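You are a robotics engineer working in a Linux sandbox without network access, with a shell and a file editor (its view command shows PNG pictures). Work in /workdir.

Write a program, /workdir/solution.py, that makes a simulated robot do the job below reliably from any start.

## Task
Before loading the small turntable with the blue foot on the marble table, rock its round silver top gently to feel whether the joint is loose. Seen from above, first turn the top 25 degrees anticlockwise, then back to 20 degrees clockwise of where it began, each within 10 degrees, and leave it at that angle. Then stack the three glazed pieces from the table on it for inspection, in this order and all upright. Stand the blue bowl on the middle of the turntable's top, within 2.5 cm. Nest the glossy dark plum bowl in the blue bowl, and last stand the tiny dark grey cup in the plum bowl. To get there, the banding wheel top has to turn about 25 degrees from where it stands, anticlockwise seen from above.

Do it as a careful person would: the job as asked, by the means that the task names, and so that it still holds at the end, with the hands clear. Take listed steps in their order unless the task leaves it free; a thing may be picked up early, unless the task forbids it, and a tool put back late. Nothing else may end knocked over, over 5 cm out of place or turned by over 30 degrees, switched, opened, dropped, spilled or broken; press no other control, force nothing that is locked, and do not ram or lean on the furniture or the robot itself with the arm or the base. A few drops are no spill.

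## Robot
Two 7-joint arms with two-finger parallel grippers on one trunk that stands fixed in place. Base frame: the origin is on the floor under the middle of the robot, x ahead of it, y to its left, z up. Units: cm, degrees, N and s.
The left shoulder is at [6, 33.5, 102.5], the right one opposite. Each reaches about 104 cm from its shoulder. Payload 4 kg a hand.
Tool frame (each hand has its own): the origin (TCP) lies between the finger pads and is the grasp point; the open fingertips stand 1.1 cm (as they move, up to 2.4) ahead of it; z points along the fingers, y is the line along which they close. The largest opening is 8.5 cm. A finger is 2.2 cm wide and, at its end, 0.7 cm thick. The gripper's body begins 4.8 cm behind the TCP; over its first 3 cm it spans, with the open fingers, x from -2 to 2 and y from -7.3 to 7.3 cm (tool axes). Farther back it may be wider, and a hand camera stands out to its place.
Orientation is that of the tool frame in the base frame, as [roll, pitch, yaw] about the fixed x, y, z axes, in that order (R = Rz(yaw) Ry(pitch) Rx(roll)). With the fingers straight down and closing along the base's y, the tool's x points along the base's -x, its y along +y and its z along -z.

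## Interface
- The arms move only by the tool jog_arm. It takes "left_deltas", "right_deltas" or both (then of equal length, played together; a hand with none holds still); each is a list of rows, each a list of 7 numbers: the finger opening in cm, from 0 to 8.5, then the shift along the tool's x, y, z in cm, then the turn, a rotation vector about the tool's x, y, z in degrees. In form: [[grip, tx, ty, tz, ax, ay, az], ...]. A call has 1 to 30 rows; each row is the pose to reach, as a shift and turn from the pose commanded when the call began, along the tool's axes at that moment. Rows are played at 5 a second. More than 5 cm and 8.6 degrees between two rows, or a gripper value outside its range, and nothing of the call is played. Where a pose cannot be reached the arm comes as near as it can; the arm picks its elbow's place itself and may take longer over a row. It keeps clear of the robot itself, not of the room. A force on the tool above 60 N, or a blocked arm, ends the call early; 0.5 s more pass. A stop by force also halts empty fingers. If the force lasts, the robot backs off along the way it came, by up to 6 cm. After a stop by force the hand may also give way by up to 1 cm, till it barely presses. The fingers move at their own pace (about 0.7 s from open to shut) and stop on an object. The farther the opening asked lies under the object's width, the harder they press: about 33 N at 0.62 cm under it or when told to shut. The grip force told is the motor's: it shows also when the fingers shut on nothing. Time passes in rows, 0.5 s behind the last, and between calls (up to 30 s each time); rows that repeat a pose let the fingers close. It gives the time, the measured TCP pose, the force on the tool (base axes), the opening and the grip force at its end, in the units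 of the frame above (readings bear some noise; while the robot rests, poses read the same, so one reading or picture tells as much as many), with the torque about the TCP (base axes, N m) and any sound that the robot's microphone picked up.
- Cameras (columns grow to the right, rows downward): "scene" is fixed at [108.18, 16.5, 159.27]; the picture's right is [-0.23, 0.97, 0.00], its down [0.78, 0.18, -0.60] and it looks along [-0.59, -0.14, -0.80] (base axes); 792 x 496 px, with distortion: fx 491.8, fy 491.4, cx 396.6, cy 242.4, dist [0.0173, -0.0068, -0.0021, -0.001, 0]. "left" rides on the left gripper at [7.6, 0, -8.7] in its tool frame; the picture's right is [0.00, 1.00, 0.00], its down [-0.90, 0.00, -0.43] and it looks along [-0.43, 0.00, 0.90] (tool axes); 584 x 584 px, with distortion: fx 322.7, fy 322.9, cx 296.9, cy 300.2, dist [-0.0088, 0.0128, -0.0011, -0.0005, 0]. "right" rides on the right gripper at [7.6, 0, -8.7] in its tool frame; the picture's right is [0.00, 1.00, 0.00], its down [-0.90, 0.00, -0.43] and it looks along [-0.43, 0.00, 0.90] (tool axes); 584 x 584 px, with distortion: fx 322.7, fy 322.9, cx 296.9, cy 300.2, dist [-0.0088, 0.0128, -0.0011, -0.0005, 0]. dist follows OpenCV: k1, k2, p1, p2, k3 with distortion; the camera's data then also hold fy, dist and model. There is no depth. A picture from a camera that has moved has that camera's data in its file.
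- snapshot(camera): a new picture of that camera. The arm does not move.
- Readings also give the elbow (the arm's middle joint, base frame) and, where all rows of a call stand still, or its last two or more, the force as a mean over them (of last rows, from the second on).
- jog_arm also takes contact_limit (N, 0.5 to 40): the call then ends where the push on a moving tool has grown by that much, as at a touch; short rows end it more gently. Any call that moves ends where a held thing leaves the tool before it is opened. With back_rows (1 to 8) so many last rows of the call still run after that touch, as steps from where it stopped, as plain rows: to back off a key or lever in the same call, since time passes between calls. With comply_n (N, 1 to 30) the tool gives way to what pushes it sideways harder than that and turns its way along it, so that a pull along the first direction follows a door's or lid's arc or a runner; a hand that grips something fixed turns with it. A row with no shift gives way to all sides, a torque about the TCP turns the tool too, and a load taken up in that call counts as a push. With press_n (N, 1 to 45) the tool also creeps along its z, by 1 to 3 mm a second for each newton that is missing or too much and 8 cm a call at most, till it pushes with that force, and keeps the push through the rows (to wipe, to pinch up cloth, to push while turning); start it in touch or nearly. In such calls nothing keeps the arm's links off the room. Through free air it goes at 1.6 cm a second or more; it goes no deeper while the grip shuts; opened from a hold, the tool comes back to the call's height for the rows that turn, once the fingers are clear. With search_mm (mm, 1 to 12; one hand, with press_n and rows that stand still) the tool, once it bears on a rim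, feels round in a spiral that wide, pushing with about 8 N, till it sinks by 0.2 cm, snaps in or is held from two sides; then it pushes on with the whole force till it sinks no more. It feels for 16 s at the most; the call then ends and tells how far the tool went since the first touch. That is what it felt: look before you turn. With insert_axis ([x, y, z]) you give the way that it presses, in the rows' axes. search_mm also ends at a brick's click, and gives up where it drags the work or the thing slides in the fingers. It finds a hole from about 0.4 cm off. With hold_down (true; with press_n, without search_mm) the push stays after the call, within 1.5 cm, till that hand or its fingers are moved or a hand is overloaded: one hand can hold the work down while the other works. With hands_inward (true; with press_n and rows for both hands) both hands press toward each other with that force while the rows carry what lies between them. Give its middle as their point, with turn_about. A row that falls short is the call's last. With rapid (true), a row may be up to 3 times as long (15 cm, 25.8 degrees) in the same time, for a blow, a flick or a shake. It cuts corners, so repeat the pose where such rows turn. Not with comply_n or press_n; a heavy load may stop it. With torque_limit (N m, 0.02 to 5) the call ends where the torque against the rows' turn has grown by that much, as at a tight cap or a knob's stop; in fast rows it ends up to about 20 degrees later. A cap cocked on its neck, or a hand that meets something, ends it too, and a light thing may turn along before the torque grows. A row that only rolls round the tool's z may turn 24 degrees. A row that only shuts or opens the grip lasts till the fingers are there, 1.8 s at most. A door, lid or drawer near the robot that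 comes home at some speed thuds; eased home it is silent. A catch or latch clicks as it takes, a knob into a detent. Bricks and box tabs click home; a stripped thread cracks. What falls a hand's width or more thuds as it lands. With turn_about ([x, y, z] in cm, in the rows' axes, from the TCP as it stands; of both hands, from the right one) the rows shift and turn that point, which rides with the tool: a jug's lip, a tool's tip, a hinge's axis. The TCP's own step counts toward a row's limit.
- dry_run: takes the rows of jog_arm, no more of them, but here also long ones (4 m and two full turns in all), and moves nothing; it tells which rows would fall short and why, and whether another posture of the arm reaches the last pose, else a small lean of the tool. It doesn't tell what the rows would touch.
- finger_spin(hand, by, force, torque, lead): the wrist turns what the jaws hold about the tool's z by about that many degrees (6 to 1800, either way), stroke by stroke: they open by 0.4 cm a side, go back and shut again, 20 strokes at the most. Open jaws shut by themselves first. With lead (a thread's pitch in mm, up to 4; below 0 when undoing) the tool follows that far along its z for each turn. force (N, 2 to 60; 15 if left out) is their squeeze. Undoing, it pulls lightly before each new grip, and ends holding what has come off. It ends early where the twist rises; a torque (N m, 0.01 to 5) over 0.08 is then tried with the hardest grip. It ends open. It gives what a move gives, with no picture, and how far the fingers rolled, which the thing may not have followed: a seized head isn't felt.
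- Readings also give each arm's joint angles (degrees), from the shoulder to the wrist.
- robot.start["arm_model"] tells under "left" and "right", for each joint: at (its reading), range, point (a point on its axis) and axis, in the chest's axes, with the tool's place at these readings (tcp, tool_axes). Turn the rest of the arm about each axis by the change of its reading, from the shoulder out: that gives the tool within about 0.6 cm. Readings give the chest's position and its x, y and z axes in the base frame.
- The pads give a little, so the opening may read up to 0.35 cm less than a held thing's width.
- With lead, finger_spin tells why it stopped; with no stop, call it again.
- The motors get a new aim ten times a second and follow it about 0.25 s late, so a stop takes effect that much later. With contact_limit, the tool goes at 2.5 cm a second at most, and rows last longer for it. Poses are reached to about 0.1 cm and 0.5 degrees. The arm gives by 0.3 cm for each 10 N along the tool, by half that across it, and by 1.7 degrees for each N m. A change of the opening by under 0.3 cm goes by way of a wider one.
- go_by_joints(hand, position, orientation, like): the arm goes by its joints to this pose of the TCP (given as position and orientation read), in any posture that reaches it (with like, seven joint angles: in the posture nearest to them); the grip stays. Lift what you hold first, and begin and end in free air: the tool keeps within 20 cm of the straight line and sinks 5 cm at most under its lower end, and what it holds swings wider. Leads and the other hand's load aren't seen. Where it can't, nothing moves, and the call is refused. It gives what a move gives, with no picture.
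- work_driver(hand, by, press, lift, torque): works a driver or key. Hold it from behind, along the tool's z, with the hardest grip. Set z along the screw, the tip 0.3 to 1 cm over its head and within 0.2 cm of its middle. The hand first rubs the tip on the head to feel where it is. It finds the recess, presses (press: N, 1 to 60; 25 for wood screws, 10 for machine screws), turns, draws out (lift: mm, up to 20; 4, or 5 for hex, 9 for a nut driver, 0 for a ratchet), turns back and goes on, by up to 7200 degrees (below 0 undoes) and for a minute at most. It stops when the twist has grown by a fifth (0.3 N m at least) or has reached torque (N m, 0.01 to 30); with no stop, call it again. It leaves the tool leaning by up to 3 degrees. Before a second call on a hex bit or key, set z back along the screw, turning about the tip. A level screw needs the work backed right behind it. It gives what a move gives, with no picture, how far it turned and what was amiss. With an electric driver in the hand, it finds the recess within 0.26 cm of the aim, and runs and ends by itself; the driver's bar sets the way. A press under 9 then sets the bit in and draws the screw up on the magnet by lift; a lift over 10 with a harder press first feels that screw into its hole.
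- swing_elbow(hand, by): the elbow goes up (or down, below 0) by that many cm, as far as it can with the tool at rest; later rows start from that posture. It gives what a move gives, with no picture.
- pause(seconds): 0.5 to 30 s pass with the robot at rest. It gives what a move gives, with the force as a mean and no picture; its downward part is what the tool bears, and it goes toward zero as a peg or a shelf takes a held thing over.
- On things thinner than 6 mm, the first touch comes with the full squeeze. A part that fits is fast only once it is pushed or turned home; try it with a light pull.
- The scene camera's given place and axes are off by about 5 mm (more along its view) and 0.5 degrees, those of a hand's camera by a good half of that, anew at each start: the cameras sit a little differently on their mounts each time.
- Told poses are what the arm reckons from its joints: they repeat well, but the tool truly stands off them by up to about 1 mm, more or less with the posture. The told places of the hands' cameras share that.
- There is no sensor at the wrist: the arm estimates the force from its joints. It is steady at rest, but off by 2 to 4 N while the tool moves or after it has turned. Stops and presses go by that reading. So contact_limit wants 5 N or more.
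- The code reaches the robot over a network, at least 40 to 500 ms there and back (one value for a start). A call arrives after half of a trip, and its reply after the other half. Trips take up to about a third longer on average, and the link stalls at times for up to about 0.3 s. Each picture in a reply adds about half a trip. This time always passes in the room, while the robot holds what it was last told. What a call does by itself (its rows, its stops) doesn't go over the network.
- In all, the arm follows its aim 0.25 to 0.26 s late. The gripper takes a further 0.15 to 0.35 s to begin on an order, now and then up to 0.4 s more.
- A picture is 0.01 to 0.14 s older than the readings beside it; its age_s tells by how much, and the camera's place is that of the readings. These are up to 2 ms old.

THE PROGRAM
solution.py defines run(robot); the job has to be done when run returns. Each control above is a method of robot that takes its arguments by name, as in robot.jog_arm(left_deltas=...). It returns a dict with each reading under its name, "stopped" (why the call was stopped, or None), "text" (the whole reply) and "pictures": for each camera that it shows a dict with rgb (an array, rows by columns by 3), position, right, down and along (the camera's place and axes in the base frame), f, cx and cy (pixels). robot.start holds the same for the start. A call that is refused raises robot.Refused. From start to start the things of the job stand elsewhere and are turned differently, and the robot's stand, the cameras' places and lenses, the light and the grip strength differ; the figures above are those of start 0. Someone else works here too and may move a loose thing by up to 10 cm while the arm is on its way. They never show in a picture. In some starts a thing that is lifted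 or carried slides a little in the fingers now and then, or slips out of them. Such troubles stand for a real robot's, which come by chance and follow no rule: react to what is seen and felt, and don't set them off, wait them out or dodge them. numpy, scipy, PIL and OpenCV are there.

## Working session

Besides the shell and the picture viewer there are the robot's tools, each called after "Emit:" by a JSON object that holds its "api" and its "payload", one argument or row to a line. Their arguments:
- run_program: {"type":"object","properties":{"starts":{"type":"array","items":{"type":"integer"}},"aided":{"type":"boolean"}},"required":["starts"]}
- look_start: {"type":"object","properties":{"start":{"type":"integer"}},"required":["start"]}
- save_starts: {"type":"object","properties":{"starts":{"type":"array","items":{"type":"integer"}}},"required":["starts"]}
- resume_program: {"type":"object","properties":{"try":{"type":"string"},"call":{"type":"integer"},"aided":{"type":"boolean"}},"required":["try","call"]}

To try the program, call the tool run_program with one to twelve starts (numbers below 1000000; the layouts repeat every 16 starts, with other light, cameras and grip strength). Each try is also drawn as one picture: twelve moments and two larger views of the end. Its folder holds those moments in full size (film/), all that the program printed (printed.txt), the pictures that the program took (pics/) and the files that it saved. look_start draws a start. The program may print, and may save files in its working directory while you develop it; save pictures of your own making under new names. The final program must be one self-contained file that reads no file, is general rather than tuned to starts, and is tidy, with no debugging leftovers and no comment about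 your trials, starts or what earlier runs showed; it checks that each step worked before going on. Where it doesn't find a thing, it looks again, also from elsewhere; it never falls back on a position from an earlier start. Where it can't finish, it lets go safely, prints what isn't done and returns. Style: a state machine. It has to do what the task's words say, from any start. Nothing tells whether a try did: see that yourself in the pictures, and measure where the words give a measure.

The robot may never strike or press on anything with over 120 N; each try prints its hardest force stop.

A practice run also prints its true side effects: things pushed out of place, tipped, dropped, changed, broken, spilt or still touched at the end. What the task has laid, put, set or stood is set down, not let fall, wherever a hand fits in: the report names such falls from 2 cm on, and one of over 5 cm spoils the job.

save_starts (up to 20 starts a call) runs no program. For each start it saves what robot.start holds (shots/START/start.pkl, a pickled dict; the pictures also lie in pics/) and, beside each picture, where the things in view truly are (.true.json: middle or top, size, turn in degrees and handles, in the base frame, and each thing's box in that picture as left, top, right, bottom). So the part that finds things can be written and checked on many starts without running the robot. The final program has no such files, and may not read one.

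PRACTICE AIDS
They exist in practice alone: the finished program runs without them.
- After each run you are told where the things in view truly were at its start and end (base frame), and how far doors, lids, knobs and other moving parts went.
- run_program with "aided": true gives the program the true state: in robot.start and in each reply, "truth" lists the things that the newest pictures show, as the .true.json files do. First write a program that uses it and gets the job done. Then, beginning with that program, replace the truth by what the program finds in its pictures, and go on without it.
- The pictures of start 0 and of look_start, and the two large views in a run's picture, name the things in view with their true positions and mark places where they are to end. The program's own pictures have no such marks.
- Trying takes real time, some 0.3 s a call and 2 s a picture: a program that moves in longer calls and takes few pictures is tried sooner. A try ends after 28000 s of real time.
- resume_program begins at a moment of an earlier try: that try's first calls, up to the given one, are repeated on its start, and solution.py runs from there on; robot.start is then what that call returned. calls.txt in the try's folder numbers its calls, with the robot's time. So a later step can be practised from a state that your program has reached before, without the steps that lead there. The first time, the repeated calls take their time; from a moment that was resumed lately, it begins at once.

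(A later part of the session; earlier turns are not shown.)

```bash
cd /workdir && cat dev/mk.sh && wc -l dev/p*.py && cat dev/p1_vision.py
```

```text
cd /workdir; cat dev/p1_vision.py dev/p2_motion.py dev/p3_job.py > dev/sol.py
if [ "$1" = final ]; then cp dev/sol.py solution.py; else cat dev/sol.py dev/trace.py $2 > solution.py; fi
python -c "import ast;ast.parse(open('solution.py').read())"
  459 dev/p1_vision.py
  292 dev/p2_motion.py
  413 dev/p3_job.py
   18 dev/prof.py
 1182 total
"""Rock the banding wheel, then stack the blue bowl, the plum bowl and the cup on it.

Units are cm, degrees and N. Places are in the base frame unless told otherwise.
The file has four parts: shapes, seeing, moving, and the job's state machine.
"""
from collections import Counter, namedtuple
from enum import Enum, auto
from functools import lru_cache
from itertools import product

import cv2
import numpy as np
from scipy.ndimage import gaussian_filter1d
from scipy.spatial.transform import Rotation

# ---------------------------------------------------------------- shapes

UP = np.array([0.0, 0.0, 1.0])
TABLE_Z = 76.0
WORK_AREA = ((30.0, 102.0), (-58.0, 64.0))

WHEEL_RADIUS, WHEEL_HEIGHT = 9.0, 6.4
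WHEEL_RINGS = (4.2, 6.8, WHEEL_RADIUS)

# Outer profiles, as (radius, height over the foot).
BOWL = np.array([(3.0, 0.0), (4.6, 1.4), (5.8, 2.7), (6.65, 4.3), (7.15, 6.1), (7.0, 6.3)])
PROFILE = {
    "blue": BOWL,
    "bowls": BOWL,  # The blue bowl, with or without the plum one in it.
    "plum": BOWL * 0.9,
    "cup": np.array([(1.7, 0.0), (2.15, 0.7), (2.33, 1.8), (2.3, 4.45), (2.2, 4.6)]),
}
PIECES = ("blue", "plum", "cup")
FLOOR = 0.6
WALL = 0.42

Pose = namedtuple("Pose", "foot axis")


def unit(vector):
    return vector / max(np.linalg.norm(vector), 1e-9)


def flat(vector):
    return np.array([vector[0], vector[1], 0.0])


def span(a, b):
    """Distance between two places, seen from above."""
    return float(np.hypot(a[0] - b[0], a[1] - b[1]))


def heading(degrees):
    return np.array([np.cos(np.radians(degrees)), np.sin(np.radians(degrees)), 0.0])


def bearing(vector):
    return float(np.degrees(np.arctan2(vector[1], vector[0])))


def wrap(degrees):
    return (degrees + 180.0) % 360.0 - 180.0


def turn(vector):
    return Rotation.from_rotvec(vector, degrees=True).as_matrix()


def swing(a, b):
    """The shortest rotation vector that takes direction a to direction b."""
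    normal = np.cross(a, b)
    return unit(normal) * np.degrees(np.arctan2(np.linalg.norm(normal), a @ b))


def lean(axis):
    return float(np.degrees(np.arccos(np.clip(axis[2], -1.0, 1.0))))


def ramp(value, low, high):
    return np.clip((value - low) / (high - low), 0.0, 1.0)


def circle(radius, count, z=0.0):
    angle = np.arange(count) * 2 * np.pi / count
    return np.c_[radius * np.cos(angle), radius * np.sin(angle), np.full(count, z)]


def grid(x_range, y_range, step, z):
    x, y = np.meshgrid(np.arange(x_range[0], x_range[1] + step / 2, step),
                       np.arange(y_range[0], y_range[1] + step / 2, step))
    return np.c_[x.ravel(), y.ravel(), np.full(x.size, z)]


def around(place, reach):
    return (place[0] - reach, place[0] + reach), (place[1] - reach, place[1] + reach)


def height(name):
    return PROFILE[name][-1, 1]


def radius(name):
    return PROFILE[name][:, 0].max()


def mouth(name, pose):
    return pose.foot + height(name) * pose.axis


def floor(pose):
    return pose.foot + FLOOR * pose.axis


def placed(points, pose):
    return points @ turn(swing(UP, pose.axis)).T + pose.foot


def shell(name, count):
    return np.vstack([circle(r, count, z) for r, z in PROFILE[name]])


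def tip_reach(opening):
    """How far the fingertips stand ahead of the TCP; they swing on links."""
    return float(np.sqrt(5.7 ** 2 - (opening / 2 - 0.62) ** 2) - 3.3)


def hand_parts(opening):
    """The hand as eight-cornered blocks in the tool frame: (those ahead of its camera, the rest)."""
    def block(x, y, z, y_back=None):
        return np.array([(a, b, c) for c, ys in zip(z, (y, y_back or y)) for a in x for b in ys])

    gap, tip = opening / 2, tip_reach(opening)
    finger = [block((-1.1, 1.1), (gap, gap + 0.75), (tip, tip - 3.8)),
              block((-0.9, 0.9), (gap + 0.7, gap + 1.3), (tip - 0.6, tip - 3.8), (gap + 0.7, gap + 1.6)),
              block((-2.0, 2.0), (gap, gap + 3.0), (tip - 3.9, -7.8), (0.3, 5.2 + gap / 2))]
    front = finger + [part * [1, -1, 1] for part in finger]
    front.append(block((-2.0, 2.0), (-3.8, 3.8), (-4.8, -7.8)))
    back = [block((-3.8, 3.8), (-3.8, 3.8), (-7.8, -13.0)),
            block((-6.2, -3.5), (-2.0, 2.0), (-7.8, -13.0)),
            block((6.3, 10.2), (-2.2, 2.2), (-8.0, -13.0)),
            block((3.5, 8.8), (-4.7, 4.7), (-13.0, -18.0)),
            block((-4.4, 4.4), (-4.4, 4.4), (-13.0, -24.0)),
            block((-5.0, 5.0), (-5.0, 5.0), (-24.0, -35.0))]
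    return front, back


# ---------------------------------------------------------------- seeing

Fit = namedtuple("Fit", "pose support seen")
Smear = namedtuple("Smear", "grain known")

# How far a piece may stray from a guess: three shifts and three turns.
ON_A_LEVEL = (3.0, 3.0, 0.0, 0.0, 0.0, 0.0)
IN_A_BOWL = (0.3, 0.3, 0.2, 8.0, 8.0, 0.0)
PINCHED = (0.8, 0.1, 0.6, 4.0, 4.0, 4.0)
HELD_ACROSS = (0.1, 0.05, 0.8, 0.0, 2.0, 0.0)

SMEAR_RADII = np.arange(1.0, 6.2, 0.1)


class View:
    """A white-balanced picture, its camera, and a mask of what the robot hides in it."""

    def __init__(self, picture, shift=0.0):
        self.place = np.asarray(picture["position"], float) + shift
        self.axes = np.array([picture["right"], picture["down"], picture["along"]], float)
        self.focal = np.array([picture["f"], picture.get("fy", picture["f"])])
        self.middle = np.array([picture["cx"], picture["cy"]])
        self.dist = np.asarray(picture.get("dist", np.zeros(5)), float)
        rgb = cv2.GaussianBlur(np.asarray(picture["rgb"], np.float32), (0, 0), 0.7)
        pixels = rgb[::4, ::4].reshape(-1, 3)
        level = pixels.min(axis=1)
        self.rgb = rgb / np.maximum(np.median(pixels[level >= 0.8 * np.percentile(level, 95)], axis=0), 1)
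        self.visible = np.ones(rgb.shape[:2], np.float32)

    def depth(self, points):
        return (points - self.place) @ self.axes[2]

    def project(self, points):
        local = (points - self.place) @ self.axes.T
        xy = np.clip(local[..., :2] / np.maximum(local[..., 2:], 0.3), -8, 8)
        x, y = np.clip(xy[..., 0], -1.2, 1.2), np.clip(xy[..., 1], -1.2, 1.2)
        k1, k2, p1, p2, k3 = self.dist
        r2 = x * x + y * y
        skew = np.stack([2 * p1 * x * y + p2 * (r2 + 2 * x * x), p1 * (r2 + 2 * y * y) + 2 * p2 * x * y], -1)
        return (xy * (1 + r2 * (k1 + r2 * (k2 + r2 * k3)))[..., None] + skew) * self.focal + self.middle

    def hide(self, points, margin=2):
        """Mask the convex body that these points span."""
        if self.depth(points).min() > 0.5:
            hull = cv2.convexHull(np.rint(self.project(points)).astype(np.int32))
            cv2.fillConvexPoly(self.visible, hull, 0.0)
            cv2.polylines(self.visible, [hull], True, 0.0, 2 * margin + 1)

    def likeness(self, name):
        """For each pixel, from 0 to 1, how much it looks like the named stuff."""
        r, g, b = cv2.split(self.rgb)
        if name == "blue":
            return ramp((b - r) / (b + r + 0.1), 0.06, 0.26) * ramp(b - g, 0.0, 0.03)
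        if name == "plum":
            return ramp((r - g) / (r + g + 0.06), 0.12, 0.36) * ramp((g - b) / (abs(r - g) + 0.01), 0.36, 0.18)
        if name == "bowls":
            return np.minimum(self.likeness("blue") + self.likeness("plum"), 1.0)
        if name == "cup":
            return (ramp(g, 0.42, 0.12) * ramp((g - b + 0.005) / (g + b + 0.03), 0.07, 0.14)
                    * ramp((r - g) / (r + g + 0.06), 0.36, 0.26) * ramp(r - g, -0.03, -0.005))
        if name == "clay":
            return (ramp((r - b) / (r + b + 0.1), 0.07, 0.13) * ramp(b, 0.25, 0.35)
                    * ramp((r - g) / (abs(r - b) + 0.01), 0.42, 0.52))
        if name == "pale":
            return ramp(b, 0.22, 0.38) * ramp(abs(r - b) / (r + b + 0.1), 0.13, 0.08)
        return ramp(np.maximum(r, b), 0.7, 0.3)

    def tabletop(self):
        """A mask of the table with all that stands on it: the hull of the largest pale patch."""
        pale = ((self.likeness("pale") * self.visible > 0.5) & (self.rgb.min(axis=2) > 0.6)).astype(np.uint8)
        pale = cv2.morphologyEx(pale, cv2.MORPH_OPEN, np.ones((5, 5), np.uint8))
        patches, _ = cv2.findContours(pale, cv2.RETR_EXTERNAL, cv2.CHAIN_APPROX_SIMPLE)
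        mask = np.zeros_like(self.visible)
        if patches:
            cv2.fillConvexPoly(mask, cv2.convexHull(max(patches, key=cv2.contourArea)), 1.0)
        return mask

    def at(self, image, points):
        """The image's values where these points appear."""
        return sample(image, self.project(np.atleast_2d(points))[None])[0]


def sample(image, pixels):
    """The image's values at a two-dimensional array of pixel places; zero outside it."""
    return cv2.remap(image, np.ascontiguousarray(pixels, np.float32), None, cv2.INTER_LINEAR)


def outline(view, points, count):
    """Evenly spaced points on the outline of a convex body, and their outward normals in the picture."""
    pixels = view.project(points)
    order = cv2.convexHull(pixels.astype(np.float32), returnPoints=False).ravel()
    order = np.append(order, order[0])
    sides = np.diff(pixels[order], axis=0)
    lengths = np.linalg.norm(sides, axis=1) + 1e-9
    ends = np.append(0.0, np.cumsum(lengths))
    at = (np.arange(count) + 0.5) * ends[-1] / count
    side = np.searchsorted(ends, at) - 1
    along = np.stack([np.interp(at, ends, points[order, k]) for k in range(3)], axis=1)
    return along, sides[side, ::-1] * [1, -1] / lengths[side, None]


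def find_edges(view, likeness, points, normals, reach):
    """Per outline point: how many pixels outward the stuff ends, whether that is clear, whether in view."""
    steps = np.arange(-reach - 4, reach + 5)
    pixels = view.project(points)[:, None] + steps[None, :, None] * normals[:, None]
    visible = cv2.erode(sample(view.visible, pixels), np.ones((1, 7), np.uint8)) > 0.99
    kernel = np.array([[1, 1, 1, 1, 0, -1, -1, -1, -1]], np.float32) / 4
    drop = cv2.filter2D(sample(likeness, pixels), -1, kernel, borderType=cv2.BORDER_REPLICATE) * visible
    best = 4 + np.argmax((drop * (1 - 0.3 * abs(steps) / reach))[:, 4:-4], axis=1)
    rows = np.arange(len(points))
    window = best[:, None] + np.arange(-3, 4)
    slope = np.linalg.norm(np.gradient(sample(view.rgb, pixels), axis=1), axis=2)
    weight = slope[rows[:, None], window] ** 3 + 1e-12
    offsets = (weight * steps[window]).sum(axis=1) / weight.sum(axis=1)
    return offsets, drop[rows, best] > 0.3, visible[:, reach + 4]


def robust_step(slopes, offsets, scale, prior, so_far):
    """A Gauss-Newton step that ignores outliers; prior is how far each value may stray from its start."""
    step = np.zeros(len(prior))
    stiffness = 1.0 / (np.square(prior) + 1e-8)
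    for _ in range(6):
        trust = 0.1 / (1 + ((offsets - slopes @ step) / scale) ** 2) ** 2
        step = np.linalg.solve(slopes.T @ (slopes * trust[:, None]) + np.diag(stiffness),
                               slopes.T @ (trust * offsets) - stiffness * so_far)
    return step


def fit_outline(view, stuff, model, prior, reach):
    """Fit a model to the edges of the stuff in the picture, from up to reach cm off.

    model(values) gives outline points, their normals and how they move per unit of each value. The
    result is the values, the share of the visible outline that lies on an edge, and the visible share.
    """
    values = np.zeros(len(prior))
    likeness = view.likeness(stuff)
    for share in (1.0, 1.0, 0.6, 0.4, 0.25, 0.15, 0.1, 0.0, 0.0):
        points, normals, motions = model(values)
        if len(points) < 8:
            return values, 0.0, 0.0
        per_cm = view.focal[0] / max(view.depth(points).mean(), 5.0)
        wide = int(max(5, share * reach * per_cm))
        offsets, clear, visible = find_edges(view, likeness, points, normals, wide)
        slopes = np.stack([((view.project(points + 0.01 * motion) - view.project(points)) * normals).sum(1)
                           for motion in motions], axis=1) / 0.01
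        values = values + robust_step(slopes[clear], offsets[clear], 0.5 * wide, prior, values)
    on_edge = clear & visible & (abs(offsets) < max(2.0, 0.14 * per_cm))
    return values, on_edge.sum() / max(visible.sum(), 1), visible.mean()


def fit_piece(view, name, guess, prior=ON_A_LEVEL, pivot=None, frame=np.eye(3), reach=1.5):
    """Refine a piece's pose by its rim; its glossy flank mirrors the table and gives no true edge.

    prior tells how far the piece may have shifted along the frame's axes and turned about them.
    """
    body = shell(name, 72)
    pivot = mouth(name, guess) if pivot is None else pivot

    def pose_of(values):
        rotation = turn(frame @ values[3:])
        return Pose(pivot + frame @ values[:3] + rotation @ (guess.foot - pivot), rotation @ guess.axis)

    def model(values):
        pose = pose_of(values)
        points, normals = outline(view, placed(body, pose), 140)
        on_rim = (points - mouth(name, pose)) @ pose.axis > -0.4
        points, normals = points[on_rim], normals[on_rim]
        return points, normals, [*frame.T, *(np.radians(np.cross(axis, points - pivot)) for axis in frame.T)]

    values, support, seen = fit_outline(view, name, model, prior, reach)
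    return Fit(pose_of(values), support, seen)


def mean_at(view, image, places, pattern):
    """For each place, the image's mean over the visible points of a pattern laid around it."""
    pixels = view.project(places[:, None] + pattern)
    seen = sample(view.visible, pixels).mean(axis=1)
    return sample(image * view.visible, pixels).mean(axis=1) / np.maximum(seen, 0.6)


def peaks(places, scores, least, apart):
    """Up to five well separated places of the highest scores, the best first."""
    found = []
    while len(found) < 5 and scores.max(initial=0.0) > least:
        found.append(places[np.argmax(scores)])
        scores = scores * (np.linalg.norm(places - found[-1], axis=1) > apart)
    return found


def spot_piece(view, name, area, z):
    """Places at height z where the piece may stand upright: its colour within the mouth, not around it."""
    size, top = radius(name), height(name)
    likeness = view.likeness(name)
    feet = grid(*area, 0.6 if name == "cup" else 1.0, z)
    feet = feet[mean_at(view, likeness, feet, circle(0.5 * size, 5, top)) > 0.3]
    if not len(feet):
        return []
    within = mean_at(view, likeness, feet, np.vstack([circle(0.7 * size, 14, top), circle(0.35 * size, 7, top)]))
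    scores = within - mean_at(view, likeness, feet, circle(size + 0.8, 20, top))
    if name == "cup":
        ground = np.maximum.reduce([view.likeness(stuff) for stuff in ("pale", "blue", "plum")])
        scores *= ramp(mean_at(view, ground, feet, circle(size + 1.8, 16)), 0.2, 0.5)
    return peaks(feet, scores, 0.4, size)


def find_piece(view, name, area, z):
    """The pose of the piece standing upright at height z within the area, or None."""
    for foot in spot_piece(view, name, area, z):
        fit = fit_piece(view, name, Pose(foot, UP), reach=0.8 if name == "cup" else 2.0)
        if fit.support > 0.6 and fit.seen > 0.4:
            return fit.pose
    return None


def find_nested_cup(view, seat):
    """The pose of the cup that stands near a seat in the plum bowl, by its bright lip, or None."""
    green = np.log(view.rgb[..., 1] + 0.05)
    bright = cv2.GaussianBlur(cv2.morphologyEx(green, cv2.MORPH_TOPHAT, np.ones((11, 11), np.uint8)), (0, 0), 1.0)
    lip = circle(radius("cup") - WALL / 2, 48, height("cup"))
    pose = Pose(seat, UP)
    for reach, step, sway in ((3.0, 0.15, 0.3), (0.2, 0.04, 0.1)):
        options = []
        for axis in map(unit, grid(*around(pose.axis, sway), sway / 2, 1.0)):
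            feet = grid(*around(mouth("cup", pose) - height("cup") * axis, reach), step, seat[2])
            response = mean_at(view, np.sqrt(bright), feet, placed(lip, Pose(0.0, axis)))
            options.append((response.max(), Pose(feet[np.argmax(response)], axis)))
        pose = max(options, key=lambda option: option[0])[1]
    return pose if np.mean(view.at(bright, placed(lip, pose)) > 0.45) > 0.8 else None


def find_stack(view, wheel):
    """The poses of the pieces that stand on the wheel and in one another, from the bottom up."""
    blue = find_piece(view, "bowls", around(wheel, WHEEL_RADIUS), wheel[2])
    fit = blue and fit_piece(view, "plum", Pose(floor(blue), UP), IN_A_BOWL)
    plum = fit and fit.support > 0.6 and fit.pose
    cup = plum and find_nested_cup(view, floor(plum))
    return {name: pose for name, pose in zip(PIECES, (blue, plum, cup)) if pose}


def fit_rings(view, guess, reach):
    """The middle of the wheel's top by its edge and its turned rings, within reach of a guess, or None."""
    grey = np.log(view.rgb[..., 0] + 0.1)
    lines = ramp(cv2.morphologyEx(grey, cv2.MORPH_BLACKHAT, np.ones((5, 5), np.uint8)), 0.005, 0.05)
    lines *= cv2.erode(view.rgb.min(axis=2), np.ones((3, 3), np.uint8)) > 0.15
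    rings = np.vstack([circle(r, int(12 * r)) for r in WHEEL_RINGS])
    places = grid(*around(guess, reach), 0.12, guess[2])
    response = mean_at(view, lines, places, rings)
    if response.max() - np.median(response) < 0.12:
        return None
    places = grid(*around(places[np.argmax(response)], 0.2), 0.025, guess[2])
    return places[np.argmax(mean_at(view, cv2.GaussianBlur(lines, (0, 0), 1.0), places, rings))]


def spot_wheel(view, area, z):
    """Places at height z where the wheel's top may be: a smear of clay amid a pale disc."""
    places = grid(*area, 1.0, z)
    smear = mean_at(view, view.likeness("clay"), places, np.vstack([circle(0.7, 5), circle(1.8, 9)]))
    disc = mean_at(view, view.likeness("pale"), places, circle(7.2, 20))
    return peaks(places, smear * disc ** 2, 0.1, WHEEL_RADIUS)


def find_wheel(view, area, z):
    """The middle of the bare wheel's top within the area, or None."""
    for place in spot_wheel(view, area, z):
        middle = fit_rings(view, place, 3.0)
        if middle is not None:
            return middle
    return None


def read_smear(view, middle):
    """The grain of the clay smear and where it is in view, each by radius and by bearing in degrees."""
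    pixels = view.project(middle + np.array([circle(r, 360) for r in SMEAR_RADII]))
    known = (sample(view.visible, pixels) > 0.99).astype(float)
    grain = sample(cv2.GaussianBlur(view.rgb[..., 0] - view.rgb[..., 2], (0, 0), 1.0), pixels) * known
    for _ in range(2):
        grain -= known * gaussian_filter1d(grain, 6, mode="wrap") / gaussian_filter1d(known + 1e-6, 6, mode="wrap")
    return Smear(grain, known)


def smear_lobe(smear):
    """The bearing in which the smear reaches out from under a bowl."""
    return int(np.argmax(gaussian_filter1d(np.square(smear.grain[SMEAR_RADII > 3.5]).sum(axis=0), 20, mode="wrap")))


def smear_turn(before, now):
    """How far the smear has turned anticlockwise between two readings, or None where that is not clear."""
    def overlap(a, b):
        spectrum = np.conj(np.fft.rfft(a, axis=1)) * np.fft.rfft(b, axis=1)
        return np.fft.irfft(SMEAR_RADII @ spectrum)

    (a, a_known), (b, b_known) = before, now
    match = overlap(a, b) / np.sqrt(np.abs(overlap(a * a, b_known) * overlap(a_known, b * b)) + 1e-9)
    best = int(np.argmax(match))
    rival = match[abs(wrap(np.arange(360) - best)) > 8].max()
    return wrap(best) if match[best] > max(0.5, 1.5 * rival) else None


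def camera_offset(view, position, rotation, opening):
    """Where a hand camera truly sits against its told place (tool axes), judged by its fingertips."""
    gap, tip = opening / 2, tip_reach(opening)
    edge = [(0.75 + x, tip - 0.3 + z) for x, z, _ in circle(0.3, 12)[:4]] + [(1.05, tip - 3.7)]
    pad = np.array([(side * x, y, z) for (x, z), y, side in product(edge, (gap, gap + 0.73), (1, -1))])

    def model(offset):
        parts = [outline(view, (pad * [1, side, 1] - offset) @ rotation.T + position, 110) for side in (1, -1)]
        points, normals = (np.concatenate(part) for part in zip(*parts))
        local = (points - position) @ rotation + offset
        free = (local[:, 2] > tip - 0.6) | ((local[:, 0] < -0.9) & (local[:, 2] > tip - 2.8))
        return points[free], normals[free], list(-rotation.T)

    offset, support, _ = fit_outline(view, "dark", model, [0.4, 0.4, 0.4], 0.7)
    return offset, support
```

```bash
cd /workdir && cat dev/p2_motion.py
```

```text
# ---------------------------------------------------------------- moving

Tool = namedtuple("Tool", "position rotation")

SHOULDER = np.array([6.0, 33.5, 102.5])
WRIST_TO_TCP = 30.95
STRETCH = (28.0, 71.3)  # Least and most distance from shoulder to wrist.
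WIDE_OPEN = 8.5

# Steps per row.
BRISK, STEADY, SLOW, CREEP = 3.0, 1.8, 0.5, 0.15


class Snag(Exception):
    """A step did not go as it should."""


def facing(camera_bearing, pointing=-UP):
    """The tool's rotation with its camera on that side, then tipped to point that way."""
    across = heading(camera_bearing)
    return turn(swing(-UP, pointing)) @ np.c_[across, np.cross(-UP, across), -UP]


def attitude(rotation):
    """The reverse of facing: the camera's bearing, and the tip as a rotation vector."""
    tip = swing(-UP, rotation[:, 2])
    return bearing(turn(-tip) @ rotation[:, 0]), tip


def tipped(toward, degrees):
    """The downward direction, tipped toward a bearing."""
    return heading(toward) * np.sin(np.radians(degrees)) - UP * np.cos(np.radians(degrees))


def shifted(tool, shift):
    return Tool(tool.position + shift, tool.rotation)


def backed(tool, distance):
    return shifted(tool, -distance * tool.rotation[:, 2])


def to_base(points, tool):
    return points @ tool.rotation.T + tool.position


def pose_in_tool(pose, tool):
    return Pose((pose.foot - tool.position) @ tool.rotation, pose.axis @ tool.rotation)


def pose_in_base(pose, tool):
    return Pose(to_base(pose.foot, tool), tool.rotation @ pose.axis)


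class Arm:
    """One arm with its gripper and camera. Both arms share the newest readings."""

    def __init__(self, robot, readings, name):
        self.robot, self.readings, self.name = robot, readings, name
        self.side = 1 if name == "left" else -1
        self.shoulder = SHOULDER * [1, self.side, 1]
        self.grip = WIDE_OPEN
        self.camera_offset, self.offset_support = np.zeros(3), 0.8

    def call(self, control, **arguments):
        reply = getattr(self.robot, control)(**arguments)
        self.readings.update(reply)
        return reply

    def reading(self, key):
        return np.asarray(self.readings[f"{self.name}_{key}"], float)

    @property
    def tool(self):
        rotation = Rotation.from_euler("xyz", self.reading("orientation"), degrees=True)
        return Tool(self.reading("position"), rotation.as_matrix())

    @property
    def opening(self):
        return float(np.clip(self.reading("opening"), 0.0, WIDE_OPEN))

    def to_wrist(self, tool):
        return backed(tool, WRIST_TO_TCP).position - self.shoulder

    def roll(self, tool):
        """About the angle of the last joint in that pose."""
        return self.side * wrap(bearing(self.to_wrist(tool)) - attitude(tool.rotation)[0])

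    def strain(self, tool):
        """How awkward a pose is for the arm; infinite where it is out of reach."""
        stretch, roll = np.linalg.norm(self.to_wrist(tool)), self.roll(tool)
        if not STRETCH[0] <= stretch <= STRETCH[1] or abs(roll) > 155:
            return np.inf
        return 3 * ramp(stretch, 40.0, STRETCH[0]) + 0.5 * ramp(stretch, 68.0, STRETCH[1]) + abs(roll - 110) / 90

    def within_reach(self, tool):
        """The pose, drawn level toward the shoulder as far as the arm's length demands."""
        wrist = self.to_wrist(tool)
        excess = np.linalg.norm(flat(wrist)) - np.sqrt(STRETCH[1] ** 2 - wrist[2] ** 2)
        return shifted(tool, -max(excess, 0.0) * unit(flat(wrist)))

    def jog(self, rows, **options):
        """Play rows of a shift and a turn; tells why the call was stopped, if it was."""
        deltas = [[float(value) for value in (self.grip, *row)] for row in rows]
        return self.call("jog_arm", **{f"{self.name}_deltas": deltas}, **options)["stopped"]

    def path(self, goal, step):
        """Poses along a straight, eased line to the goal, turning the way that the last joint allows."""
        start = self.tool
        (first, first_tip), (last, last_tip) = attitude(start.rotation), attitude(goal.rotation)
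        about = (wrap(bearing(self.to_wrist(goal)) - bearing(self.to_wrist(start)))
                 + self.side * (self.reading("joint angles")[6] - self.roll(goal)))
        spin = about + wrap(last - first - about)
        degrees = abs(spin) + np.linalg.norm(last_tip - first_tip)
        rows = max(np.linalg.norm(goal.position - start.position) / step, degrees / min(8.0, 2.0 + 2.5 * step))
        shares = np.linspace(0.0, 1.0, int(1.4 * rows) + 2)[1:]
        shares -= 0.4 * np.sin(2 * np.pi * shares) / (2 * np.pi)
        return [Tool(start.position + share * (goal.position - start.position),
                     turn(first_tip + share * (last_tip - first_tip)) @ facing(first + share * spin))
                for share in shares]

    def follow(self, goal, step, **options):
        """Go toward the goal; tells why the arm was stopped, if it was."""
        origin, poses = self.tool, self.path(goal, step)
        while poses:
            leg, poses = poses[:22], poses[22:]
            stopped = self.jog([(*(position - origin.position) @ origin.rotation,
                                 *Rotation.from_matrix(origin.rotation.T @ rotation).as_rotvec(degrees=True))
                                for position, rotation in leg], **options)
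            if stopped:
                return stopped
            origin = self.tool
        return None

    def move(self, goal, step=BRISK):
        """Go to the goal through free air."""
        stopped = self.follow(goal, step)
        if stopped or np.linalg.norm(self.tool.position - goal.position) > 1.0:
            raise Snag(f"the {self.name} arm did not get where it should: {stopped or 'it fell short'}")

    def feel(self, goal, step, force, leeway):
        """Go toward the goal; tells whether the tool met something, as it may within the last leeway cm.

        The force reading can jump in free air, so an earlier stop counts only if it comes again and again.
        """
        for _ in range(3):
            stopped = self.follow(goal, step, contact_limit=force)
            if np.linalg.norm(self.tool.position - goal.position) <= leeway:
                return bool(stopped)
        raise Snag(f"the {self.name} hand met something sooner than it should")

        self.grip = opening
        self.jog([np.zeros(6)] * 3)

    def look(self):
        picture = self.call("snapshot", camera=self.name)["pictures"][self.name]
        if self.opening > 8.0:
            offset, support = camera_offset(View(picture), *self.tool, self.opening)
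            if support > self.offset_support:
                self.camera_offset, self.offset_support = offset, support
        view = View(picture, self.tool.rotation @ self.camera_offset)
        for part in hand_parts(self.opening)[0]:
            view.hide(to_base(part, self.tool))
        return view

    def hide_in(self, view):
        """Mask this arm in the picture of another camera."""
        for part in sum(hand_parts(self.opening), []):
            view.hide(to_base(part, self.tool), margin=4)
        joints = [self.shoulder, self.reading("elbow"), backed(self.tool, WRIST_TO_TCP).position]
        cube = np.array(list(product((-5.0, 5.0), repeat=3)))
        for near, far in zip(joints, joints[1:]):
            view.hide(np.vstack([near + cube, far + cube]))


# ---------------------------------------------------------------- choosing a grasp

Jaws = namedtuple("Jaws", "ready squeeze release")  # Openings.
Grasp = namedtuple("Grasp", "arm tool jaws fit_for_stack")
Cylinder = namedtuple("Cylinder", "top radius")

ACROSS_THE_CUP = Jaws(7.0, 3.8, 5.8)

# For a pinch at the rim: the wall's radius, its flare, how deep the fingertips go, and the openings.
PINCH = {
    "blue": (6.9, 16.0, 2.3, Jaws(4.0, 0.0, 4.0)),
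    "plum": (6.2, 13.0, 1.25, Jaws(4.0, 0.0, 3.0)),
    "cup": (2.05, 0.0, 2.0, Jaws(2.2, 0.0, 2.2)),
}

# With more slant than this the hand would meet the stack when it sets the piece on it.
MOST_SLANT = {"blue": 45, "plum": 0, "cup": 20}


def holds(name, pose):
    """Ways to hold a piece: the tool's pose, the openings, the slant about the closing line, and a cost."""
    frame = turn(swing(UP, pose.axis))
    slants = (0, 10, -10, 20, -20, 30, -30, 45, -45)
    wall, flare, depth, jaws = PINCH[name]
    for inward in bearing(pose.axis) + np.arange(0.0, 360.0, 15.0):
        rim = placed(UP * height(name) - wall * heading(inward), pose)
        cost = 5.0 if name == "cup" else abs(wrap(inward)) / 60
        for side, (slant, extra) in product((90, -90), [(0, 5), (0, 10), *((slant, 0) for slant in slants)]):
            rotation = frame @ facing(inward + side, tipped(inward, flare + extra)) @ turn([0, slant, 0])
            yield backed(Tool(rim, rotation), tip_reach(WALL) - depth), jaws, slant, cost + extra / 5
        for slant in slants if name == "cup" else ():
            rotation = frame @ facing(inward) @ turn([0, slant, 0])
            yield backed(Tool(pose.foot + 2.8 * pose.axis, rotation), 0.9), ACROSS_THE_CUP, slant, 0.0


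@lru_cache
def hand_points(opening):
    """Points that fill the hand, in the tool frame."""
    shares = np.linspace(0.0, 1.0, 4)
    weights = np.array([np.einsum("i,j,k->ijk", *([1 - s, s] for s in triple)).ravel()
                        for triple in product(shares, repeat=3)])
    return np.vstack([weights @ part for part in sum(hand_parts(opening), [])])


def clearance(points, cylinders):
    """The least distance from the points to any of these upright cylinders."""
    gaps = [np.hypot(np.maximum(np.linalg.norm(points[:, :2] - top[:2], axis=1) - size, 0.0),
                     np.maximum(points[:, 2] - top[2], 0.0)).min() for top, size in cylinders]
    return min(gaps, default=np.inf)


class Clutter:
    """The other things on the table. A point may lie in one where every picture shows one behind it."""

    def __init__(self, views, wheel, cup):
        self.maps = []
        for view in views:
            view.hide(wheel + circle(WHEEL_RADIUS + 1.0, 24))
            table = cv2.erode(view.tabletop() * view.visible, np.ones((7, 7), np.uint8))
            known = np.maximum.reduce([view.likeness(stuff) for stuff in ("pale", "blue", "plum", "clay")])
            marks = table * (known < 0.5)
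            if cup is not None:
                body = placed(shell("cup", 12) * 1.5 - UP, cup)
                cv2.fillConvexPoly(marks, cv2.convexHull(view.project(body).astype(np.int32)), 0.0)
            marks = cv2.dilate(cv2.erode(marks, np.ones((3, 3), np.uint8)), np.ones((19, 19), np.uint8))
            self.maps.append((view, cv2.blur(marks, (11, 11))))

    def risk(self, points):
        """The share of the points that may lie in or next to a thing."""
        return np.prod([view.at(marks, points) for view, marks in self.maps], axis=0).mean()


def choose_grasp(arms, name, pose, cylinders, clutter, table_z):
    """The least awkward grasp that an arm reaches with room to spare, or None."""
    options = []
    for (tool, jaws, slant, cost), arm in product(holds(name, pose), arms):
        fit_for_stack = abs(slant) <= MOST_SLANT[name]
        cost += abs(slant) / 12 + arm.strain(tool) + abs(pose.foot[1] - arm.shoulder[1]) / 10
        options.append((cost + (0.0 if fit_for_stack else 8.0), Grasp(arm, tool, jaws, fit_for_stack)))
    best, least = None, np.inf
    for cost, grasp in sorted(options, key=lambda option: option[0]):
        if cost >= least:
            break
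        hand = hand_points(grasp.jaws.ready)
        swept = np.vstack([to_base(hand, backed(grasp.tool, distance)) for distance in (0.0, 2.5, 5.0)])
        room = clearance(swept, cylinders)
        if room > 0.6 and swept[:, 2].min() > table_z + 0.5:
            cost += 3 * ramp(room, 2.5, 0.6) + min(500 * clutter.risk(swept), 6.0)
            if cost < least:
                best, least = grasp, cost
    return best


def upright_hold(arm, held, foot, cylinders):
    """The easiest tool pose in which the held piece stands upright with its foot at that place."""
    level = turn(swing(arm.tool.rotation @ held.axis, UP)) @ arm.tool.rotation
    hand = hand_points(WIDE_OPEN)

    def cost(tool):
        return (arm.strain(tool) + abs(arm.roll(tool) - arm.roll(arm.tool)) / 120
                + 20 * ramp(clearance(to_base(hand, tool), cylinders), 2.5, 0.0))

    rotations = [turn(UP * degrees) @ level for degrees in range(0, 360, 10)]
    return min((Tool(foot - rotation @ held.foot, rotation) for rotation in rotations), key=cost)


def spare_place(view, name, near, arm, cylinders):
    """A roomy, bare place on the table close to a given one and in easy reach, or None."""
    places = grid(*WORK_AREA, 2.0, near[2])
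    pattern = np.vstack([circle(r, 16) for r in np.linspace(1.0, radius(name) + 4.0, 4)])
    bare = mean_at(view, view.likeness("pale") * view.tabletop(), places, pattern) > 0.98
    roomy = [place for place in places[bare] if 45.0 < span(place, arm.shoulder) < 68.0
             and clearance(place[None], cylinders) > radius(name) + 8.0]
    return min(roomy, key=lambda place: span(place, near) + span(place, arm.shoulder), default=None)
```

```bash
cd /workdir && cat dev/p3_job.py
```

```text
# ---------------------------------------------------------------- the job

ROCKING = (25.0, -20.0)  # Anticlockwise from where the top began; it stays at the last.
ANGLE_SLACK, ANGLE_DRIFT, ANGLE_LIMIT = 4.0, 6.0, 10.0
CENTRE_SLACK, CENTRE_LIMIT = 1.3, 2.5
MOST_LEAN = 12.0
MOST_VISITS = 9  # To one state, for one step of the job.

# How a hand is held to look at a place.
Stance = namedtuple("Stance", "over_table aside slant")
HIGH, CLOSE, LOW = Stance(34.0, 6.0, 20.0), Stance(22.0, 6.0, 20.0), Stance(18.0, 8.0, 33.0)
EASY_ROLL = 145.0

DUTY = {
    "blue": "stand the blue bowl on the middle of the turntable",
    "plum": "nest the plum bowl in the blue bowl",
    "cup": "stand the cup in the plum bowl",
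}


class State(Enum):
    FIND_WHEEL = auto()
    INSPECT = auto()
    TURN_WHEEL = auto()
    FIND_PIECE = auto()
    APPROACH = auto()
    PICK_UP = auto()
    CARRY = auto()
    SET_DOWN = auto()
    PUT_BACK = auto()
    RECOVER = auto()
    FINISH = auto()


class Job:
    """The state machine. Each state is the method of its name, which returns the next state."""

    def __init__(self, robot):
        readings = dict(robot.start)
        self.troubles = (Snag, robot.Refused)
        self.arms = [Arm(robot, readings, name) for name in ("left", "right")]
        self.table_z = TABLE_Z
        self.wheel = None  # The middle of its top.
        self.first_smear = None
        self.angle = None
        self.aims = list(ROCKING)  # The angles that the top has yet to reach.
        self.stack = {}  # The poses of the pieces that are in place.
        self.loose = {}  # The poses of the others, as last seen.
        self.scene = self.clutter = None
        self.grasp = None
        self.held = None  # The pose of the piece in the tool frame.
        self.target = None  # Where its foot is to go.
        self.hitch = None

    def run(self):
        state, visits = State.FIND_WHEEL, Counter()
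        while state is not State.FINISH and visits[state, self.piece] < MOST_VISITS:
            visits[state, self.piece] += 1
            try:
                state = getattr(self, state.name.lower())()
            except self.troubles as trouble:
                state, self.hitch = State.RECOVER, str(trouble)
        self.finish()

    # ---- states

    def find_wheel(self):
        """Spot the wheel in the scene and confirm it with a hand camera; else search the table."""
        for arm in self.arms:
            self.park(arm)
        z = self.table_z + WHEEL_HEIGHT
        self.look_at_scene()
        for place in self.on_table(spot_wheel(self.scene, WORK_AREA, z))[:3] + self.viewpoints():
            self.wheel = find_wheel(self.look_from_above(place), around(place, 30.0), z)
            if self.wheel is not None:
                return State.INSPECT
        raise Snag("the turntable was not found")

    def inspect(self):
        """See how the top is turned and what stands on it, and decide what comes next."""
        expected, self.stack, self.angle = len(self.stack), {}, None
        for stance, aside in ((CLOSE, 0.0), (LOW, 0.0), (CLOSE, 25.0)):
            self.arm.move(self.viewing(self.wheel, stance, self.roll_to_smear() - aside))
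            self.read_wheel(self.arm.look())
            if self.angle is not None and len(self.stack) >= expected:
                break
        if self.aims:
            if self.angle is None:
                self.hitch = "the turn of the top could not be seen"
                return State.FIND_WHEEL
            if abs(self.angle - self.aim) <= ANGLE_SLACK:
                self.aims.pop(0)
        if list(self.stack) == ["blue"] and span(self.stack["blue"].foot, self.wheel) > CENTRE_SLACK:
            self.loose["blue"] = self.stack.pop("blue")
            return State.APPROACH
        if self.aims or (self.angle is not None and abs(self.angle - self.aim) > ANGLE_DRIFT):
            return State.TURN_WHEEL
        return State.FIND_PIECE if self.piece else State.FINISH

    def turn_wheel(self):
        """Rest the fingertips on the top, or on the middle of its load, and turn it with the wrist."""
        arm = self.arm
        if "cup" in self.stack:
            spot, arm.grip = mouth("cup", self.stack["cup"]), 3.5
        else:
            spot, arm.grip = self.seat(), 2.5 if self.stack else WIDE_OPEN
        rotation = facing(bearing(spot - arm.shoulder) - arm.side * 125)
        touch = Tool(spot + UP * tip_reach(arm.grip), rotation)
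        arm.move(shifted(touch, UP * 9.0))
        arm.move(shifted(touch, UP * 1.5), STEADY)
        if not arm.feel(shifted(touch, -UP * 1.2), CREEP, force=5, leeway=2.0):
            raise Snag("the fingers did not meet the turntable")
        by = float(np.clip(self.angle - self.aim, -60.0, 60.0))
        angles = [0.0, 0.0, *np.linspace(0.0, by, int(abs(by) / 2.5) + 3), by]
        arm.jog([(0, 0, 0, 0, 0, angle) for angle in angles], press_n=8)
        arm.move(shifted(arm.tool, UP * 0.9), CREEP)
        arm.move(shifted(arm.tool, UP * 8.0), STEADY)
        arm.grip = WIDE_OPEN
        return State.INSPECT

    def find_piece(self):
        """Spot the loose pieces in the scene and confirm the next with a hand camera; else search for it."""
        name = self.piece
        self.look_at_scene()
        spots = {other: self.on_table(spot_piece(self.scene, other, WORK_AREA, self.table_z))
                 for other in PIECES if other not in self.stack}
        self.loose.update({other: Pose(places[0], UP) for other, places in spots.items() if places})
        for place in spots[name][:3] + self.viewpoints():
            view = self.look_from_above(place)
            poses = {other: find_piece(view, other, around(place, 30.0), self.table_z) for other in spots}
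            self.loose.update({other: pose for other, pose in poses.items() if pose})
            if poses[name]:
                self.clutter = Clutter([self.scene, view], self.wheel, self.loose.get("cup"))
                return State.APPROACH
        raise Snag("the next piece was not found standing on the table")

    def approach(self):
        """Bring the open fingers just over the piece, and see that it still stands there."""
        name, pose = self.piece, self.loose[self.piece]
        self.grasp = choose_grasp(self.arms, name, pose, self.obstacles(), self.clutter, self.table_z)
        if self.grasp is None:
            raise Snag("no hand gets at the next piece")
        self.take(self.grasp.arm)
        self.arm.grip = self.grasp.jaws.ready
        self.arm.move(self.arm.within_reach(backed(self.grasp.tool, 16.0)))
        self.arm.move(backed(self.grasp.tool, 5.0), STEADY)
        return State.PICK_UP if self.follow_piece() else self.back_off(State.FIND_PIECE)

    def pick_up(self):
        """Lower the fingers round the piece, look once more, grip it and lift it."""
        arm, name = self.arm, self.piece
        arm.feel(self.grasp.tool, SLOW, force=8, leeway=0.4)
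        if not self.follow_piece():
            return self.back_off(State.FIND_PIECE)
        arm.set_grip(self.grasp.jaws.squeeze)
        self.held = pose_in_tool(self.loose[name], arm.tool)
        self.check_grip()
        arm.move(arm.within_reach(shifted(arm.tool, UP * 2.0)), SLOW)
        return State.CARRY

    def carry(self):
        """Carry the piece over its seat, or to a roomier place where the grasp does not suit the stack."""
        arm, name = self.arm, self.piece
        self.read_hold(arm.look())
        foot = pose_in_base(self.held, arm.tool).foot
        if self.grasp.fit_for_stack:
            self.target, obstacles = self.seat(), []
        else:
            obstacles = self.obstacles()
            self.target = spare_place(self.scene, name, flat(foot) + UP * self.table_z, arm, obstacles)
            if self.target is None:
                raise Snag("there is no room to take a better hold of the piece")
        goal = upright_hold(arm, self.held, self.target, obstacles)
        clear_z = self.summit() + (3.5 if name == "cup" else 2.5)
        arm.move(arm.within_reach(shifted(arm.tool, UP * max(clear_z - foot[2], 0.0))), STEADY)
        arm.move(arm.within_reach(shifted(goal, UP * (clear_z - self.target[2]))), STEADY)
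        return State.SET_DOWN

    def set_down(self):
        """Level the piece, centre it over its seat, lower it and let go."""
        arm, name = self.arm, self.piece
        view = arm.look()
        self.read_hold(view)
        if self.grasp.fit_for_stack:
            if not self.read_seat(view):
                self.hitch = "the place for the next piece was not where it had been"
                return State.PUT_BACK
            self.target = self.seat()
        arm.move(self.standing(self.target + UP * (1.5 if name == "blue" else 3.0)), 2 * SLOW)
        self.read_hold(arm.look())
        if name == "cup":
            arm.feel(self.standing(self.target - UP * 0.6), CREEP, force=5, leeway=1.3)
        elif name == "plum" and self.grasp.fit_for_stack:
            arm.feel(self.nesting(), 2 * CREEP, force=8, leeway=0.4)
        else:
            arm.feel(self.standing(self.target + UP * 0.1), 2 * CREEP, force=8, leeway=0.7)
        self.let_go()
        if not self.grasp.fit_for_stack:
            return self.back_off(State.FIND_PIECE)
        self.stack[name] = Pose(self.target, UP)
        return self.back_off(State.INSPECT)

    def put_back(self):
        """Set the held piece down where it was taken from."""
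        arm, origin = self.arm, self.grasp.tool
        arm.move(arm.within_reach(shifted(origin, UP * (arm.tool.position[2] - origin.position[2]))), STEADY)
        arm.feel(origin, SLOW, force=6, leeway=2.5)
        self.let_go()
        return self.back_off(State.FIND_WHEEL)

    def recover(self):
        """After a snag, go on with a piece that is still held; else get clear and take stock."""
        if self.holding():
            return State.CARRY
        if self.held:
            self.let_go()
        return self.back_off(State.FIND_WHEEL if self.wheel is None else State.INSPECT)

    def finish(self):
        """Put back what is still held, take the hands clear, and tell how the job stands."""
        try:
            if self.holding():
                self.arm.move(self.arm.within_reach(shifted(self.arm.tool, UP * 8.0)), STEADY)
                self.put_back()
            self.back_off(State.FINISH)
            for arm in self.arms:
                self.park(arm)
        except self.troubles as trouble:
            print(f"Not done: take the hands clear ({trouble}).")
        undone = self.undone()
        for duty in undone:
            print(f"Not done: {duty}.")
        if not undone:
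            print(f"Done: the top was rocked and stands at {self.angle:+.0f} degrees, with the pieces stacked on it.")
        elif self.hitch:
            print(f"The last trouble was that {self.hitch}.")

    # ---- what is known

    @property
    def piece(self):
        """The next piece to go on the stack, if any."""
        return next((name for name in PIECES if name not in self.stack), None)

    @property
    def aim(self):
        return self.aims[0] if self.aims else ROCKING[-1]

    def seat(self):
        """Where the next piece's foot belongs."""
        return floor(list(self.stack.values())[-1]) if self.stack else self.wheel

    def summit(self):
        """The height of the wheel with its load."""
        return max([self.wheel[2]] + [placed(shell(name, 12), pose)[:, 2].max() for name, pose in self.stack.items()])

    def obstacles(self):
        pieces = {**self.loose, **self.stack}
        return [Cylinder(self.wheel, WHEEL_RADIUS)] + [
            Cylinder(mouth(name, pose), radius(name) + 0.2) for name, pose in pieces.items() if name != self.piece]

    def holding(self):
        return self.held is not None and self.arm.opening > self.grasp.jaws.squeeze + 0.12

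    def undone(self):
        duties = [f"turn the top to {aim:+.0f} degrees" for aim in self.aims]
        if not self.aims and self.angle is None:
            duties.append("confirm that the top has kept its angle")
        elif not self.aims and abs(self.angle - ROCKING[-1]) > ANGLE_LIMIT:
            duties.append(f"leave the top at {ROCKING[-1]:+.0f} degrees")
        if "blue" in self.stack and span(self.stack["blue"].foot, self.wheel) > CENTRE_LIMIT:
            duties.append(DUTY["blue"])
        return duties + [DUTY[name] for name in PIECES if name not in self.stack]

    # ---- looking

    def look_at_scene(self):
        self.scene = View(self.arm.call("snapshot", camera="scene")["pictures"]["scene"])
        for arm in self.arms:
            arm.hide_in(self.scene)

    def on_table(self, places):
        table = cv2.dilate(self.scene.tabletop(), np.ones((9, 9), np.uint8))
        return [place for place in places if self.scene.at(table, flat(place) + UP * self.table_z)[0] > 0.5]

    def viewpoints(self):
        """Places whose views together cover the work area, the nearest first."""
        places = grid((55.0, 80.0), (-25.0, 25.0), 25.0, self.table_z)
        return sorted(places, key=lambda place: span(place, self.arm.tool.position))

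    def roll_to_smear(self):
        """The wrist's roll that brings the camera nearest to the side on which the smear shows."""
        if self.first_smear is None or self.aims:
            return EASY_ROLL
        roll = self.arm.side * (bearing(self.wheel - self.arm.shoulder) - smear_lobe(self.first_smear) - self.aim)
        return float(np.clip(roll % 360.0, 90.0, 160.0))

    def viewing(self, place, stance, roll=EASY_ROLL):
        """A tool pose whose camera sees the place aslant, ahead of the fingers."""
        side = bearing(place - self.arm.shoulder) - self.arm.side * roll
        position = flat(place) + stance.aside * heading(side) + UP * (self.table_z + stance.over_table)
        return self.arm.within_reach(Tool(position, facing(side, tipped(side + 180.0, stance.slant))))

    def look_from_above(self, place):
        self.take(min(self.arms, key=lambda arm: span(place, arm.shoulder)))
        self.arm.move(self.viewing(place, HIGH))
        return self.arm.look()

    def read_wheel(self, view):
        """Note what the picture shows of the top's middle, its angle and its load."""
        stack = find_stack(view, self.wheel)
        if len(stack) > len(self.stack):
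            self.stack = stack
        for name, pose in self.stack.items():
            view.hide(placed(shell(name, 36), pose), margin=3)
        middle = fit_rings(view, self.wheel, 1.5)
        if middle is not None and self.angle is None:
            self.wheel = middle
            smear = read_smear(view, middle)
            self.first_smear = self.first_smear or smear
            self.angle = smear_turn(self.first_smear, smear)

    def read_seat(self, view):
        """Find what the held piece is to stand on, in a picture that shows both; tells whether it is there."""
        view.hide(placed(shell(self.piece, 36), pose_in_base(self.held, self.arm.tool)), margin=4)
        if self.stack:
            name, pose = list(self.stack.items())[-1]
            fit = fit_piece(view, name, pose)
            found = fit.support > 0.6 and fit.seen > 0.15
            self.stack[name] = fit.pose if found else pose
        else:
            middle = fit_rings(view, self.wheel, 1.5)
            found = middle is not None
            self.wheel = middle if found else self.wheel
        return found

    def read_hold(self, view):
        """Note how the piece now sits in the fingers."""
        self.check_grip()
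        name, tool = self.piece, self.arm.tool
        prior = HELD_ACROSS if self.grasp.jaws is ACROSS_THE_CUP else PINCHED
        fit = fit_piece(view, name, pose_in_base(self.held, tool), prior, backed(tool, -1.5).position, tool.rotation)
        if fit.support > 0.5:
            self.held = pose_in_tool(fit.pose, tool)

    def follow_piece(self):
        """Look at the piece again; tells whether it stands about where the grasp expects it."""
        name, before = self.piece, self.loose[self.piece]
        fit = fit_piece(self.arm.look(), name, before)
        if fit.support < 0.5 or span(fit.pose.foot, before.foot) > 0.8:
            return False
        self.loose[name] = fit.pose
        self.grasp = self.grasp._replace(tool=shifted(self.grasp.tool, fit.pose.foot - before.foot))
        return True

    # ---- small moves

    def check_grip(self):
        if not self.holding():
            raise Snag("the piece is not in the fingers")

    def let_go(self):
        self.held = None
        self.arm.set_grip(self.grasp.jaws.release)

    def standing(self, foot, axis=UP):
        """The tool pose nearest the present one that has the held piece upright with its foot there."""
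        rotation = self.arm.tool.rotation
        rotation = turn(swing(rotation @ self.held.axis, axis)) @ rotation
        return Tool(foot - rotation @ self.held.foot, rotation)

    def nesting(self):
        """The tool pose in which to let go of the plum bowl.

        No finger fits between the bowls, so the outer one stays just over the blue rim while the far side
        dips. The foot swings toward the hand as the bowl settles, so it starts a little beyond the middle.
        """
        inward = unit(flat(self.target - self.arm.tool.position))
        for dip in np.radians(range(5)):
            goal = self.standing(self.target + 0.2 * inward, unit(UP + dip * inward))
            drop = self.summit() + 0.12 - to_base(hand_points(self.grasp.jaws.release), goal)[:, 2].min()
            if drop <= 1.5:
                break
        return shifted(goal, UP * max(drop, 0.2))

    def back_off(self, then):
        """Draw the empty hand out along its fingers till it is over everything of the job."""
        arm = self.arm
        rise = self.table_z + 21.0 - arm.tool.position[2]
        if rise > 0.0:
            arm.move(backed(arm.tool, 3.0), SLOW)
            arm.move(arm.within_reach(backed(arm.tool, max(rise / -arm.tool.rotation[2, 2] - 3.0, 0.0))))
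        arm.grip = WIDE_OPEN
        return then

    def take(self, arm):
        """Work on with this arm, with the other out of its way."""
        if arm is not self.arm:
            self.park(self.arm)
        self.arm = arm

    def park(self, arm):
        arm.grip = WIDE_OPEN
        rest = Tool(np.array([40.0, 36.0 * arm.side, self.table_z + 34.0]), facing(-135.0 * arm.side))
        if span(arm.tool.position, rest.position) > 0.5:
            arm.move(rest)


def run(robot):
    Job(robot).run()
```

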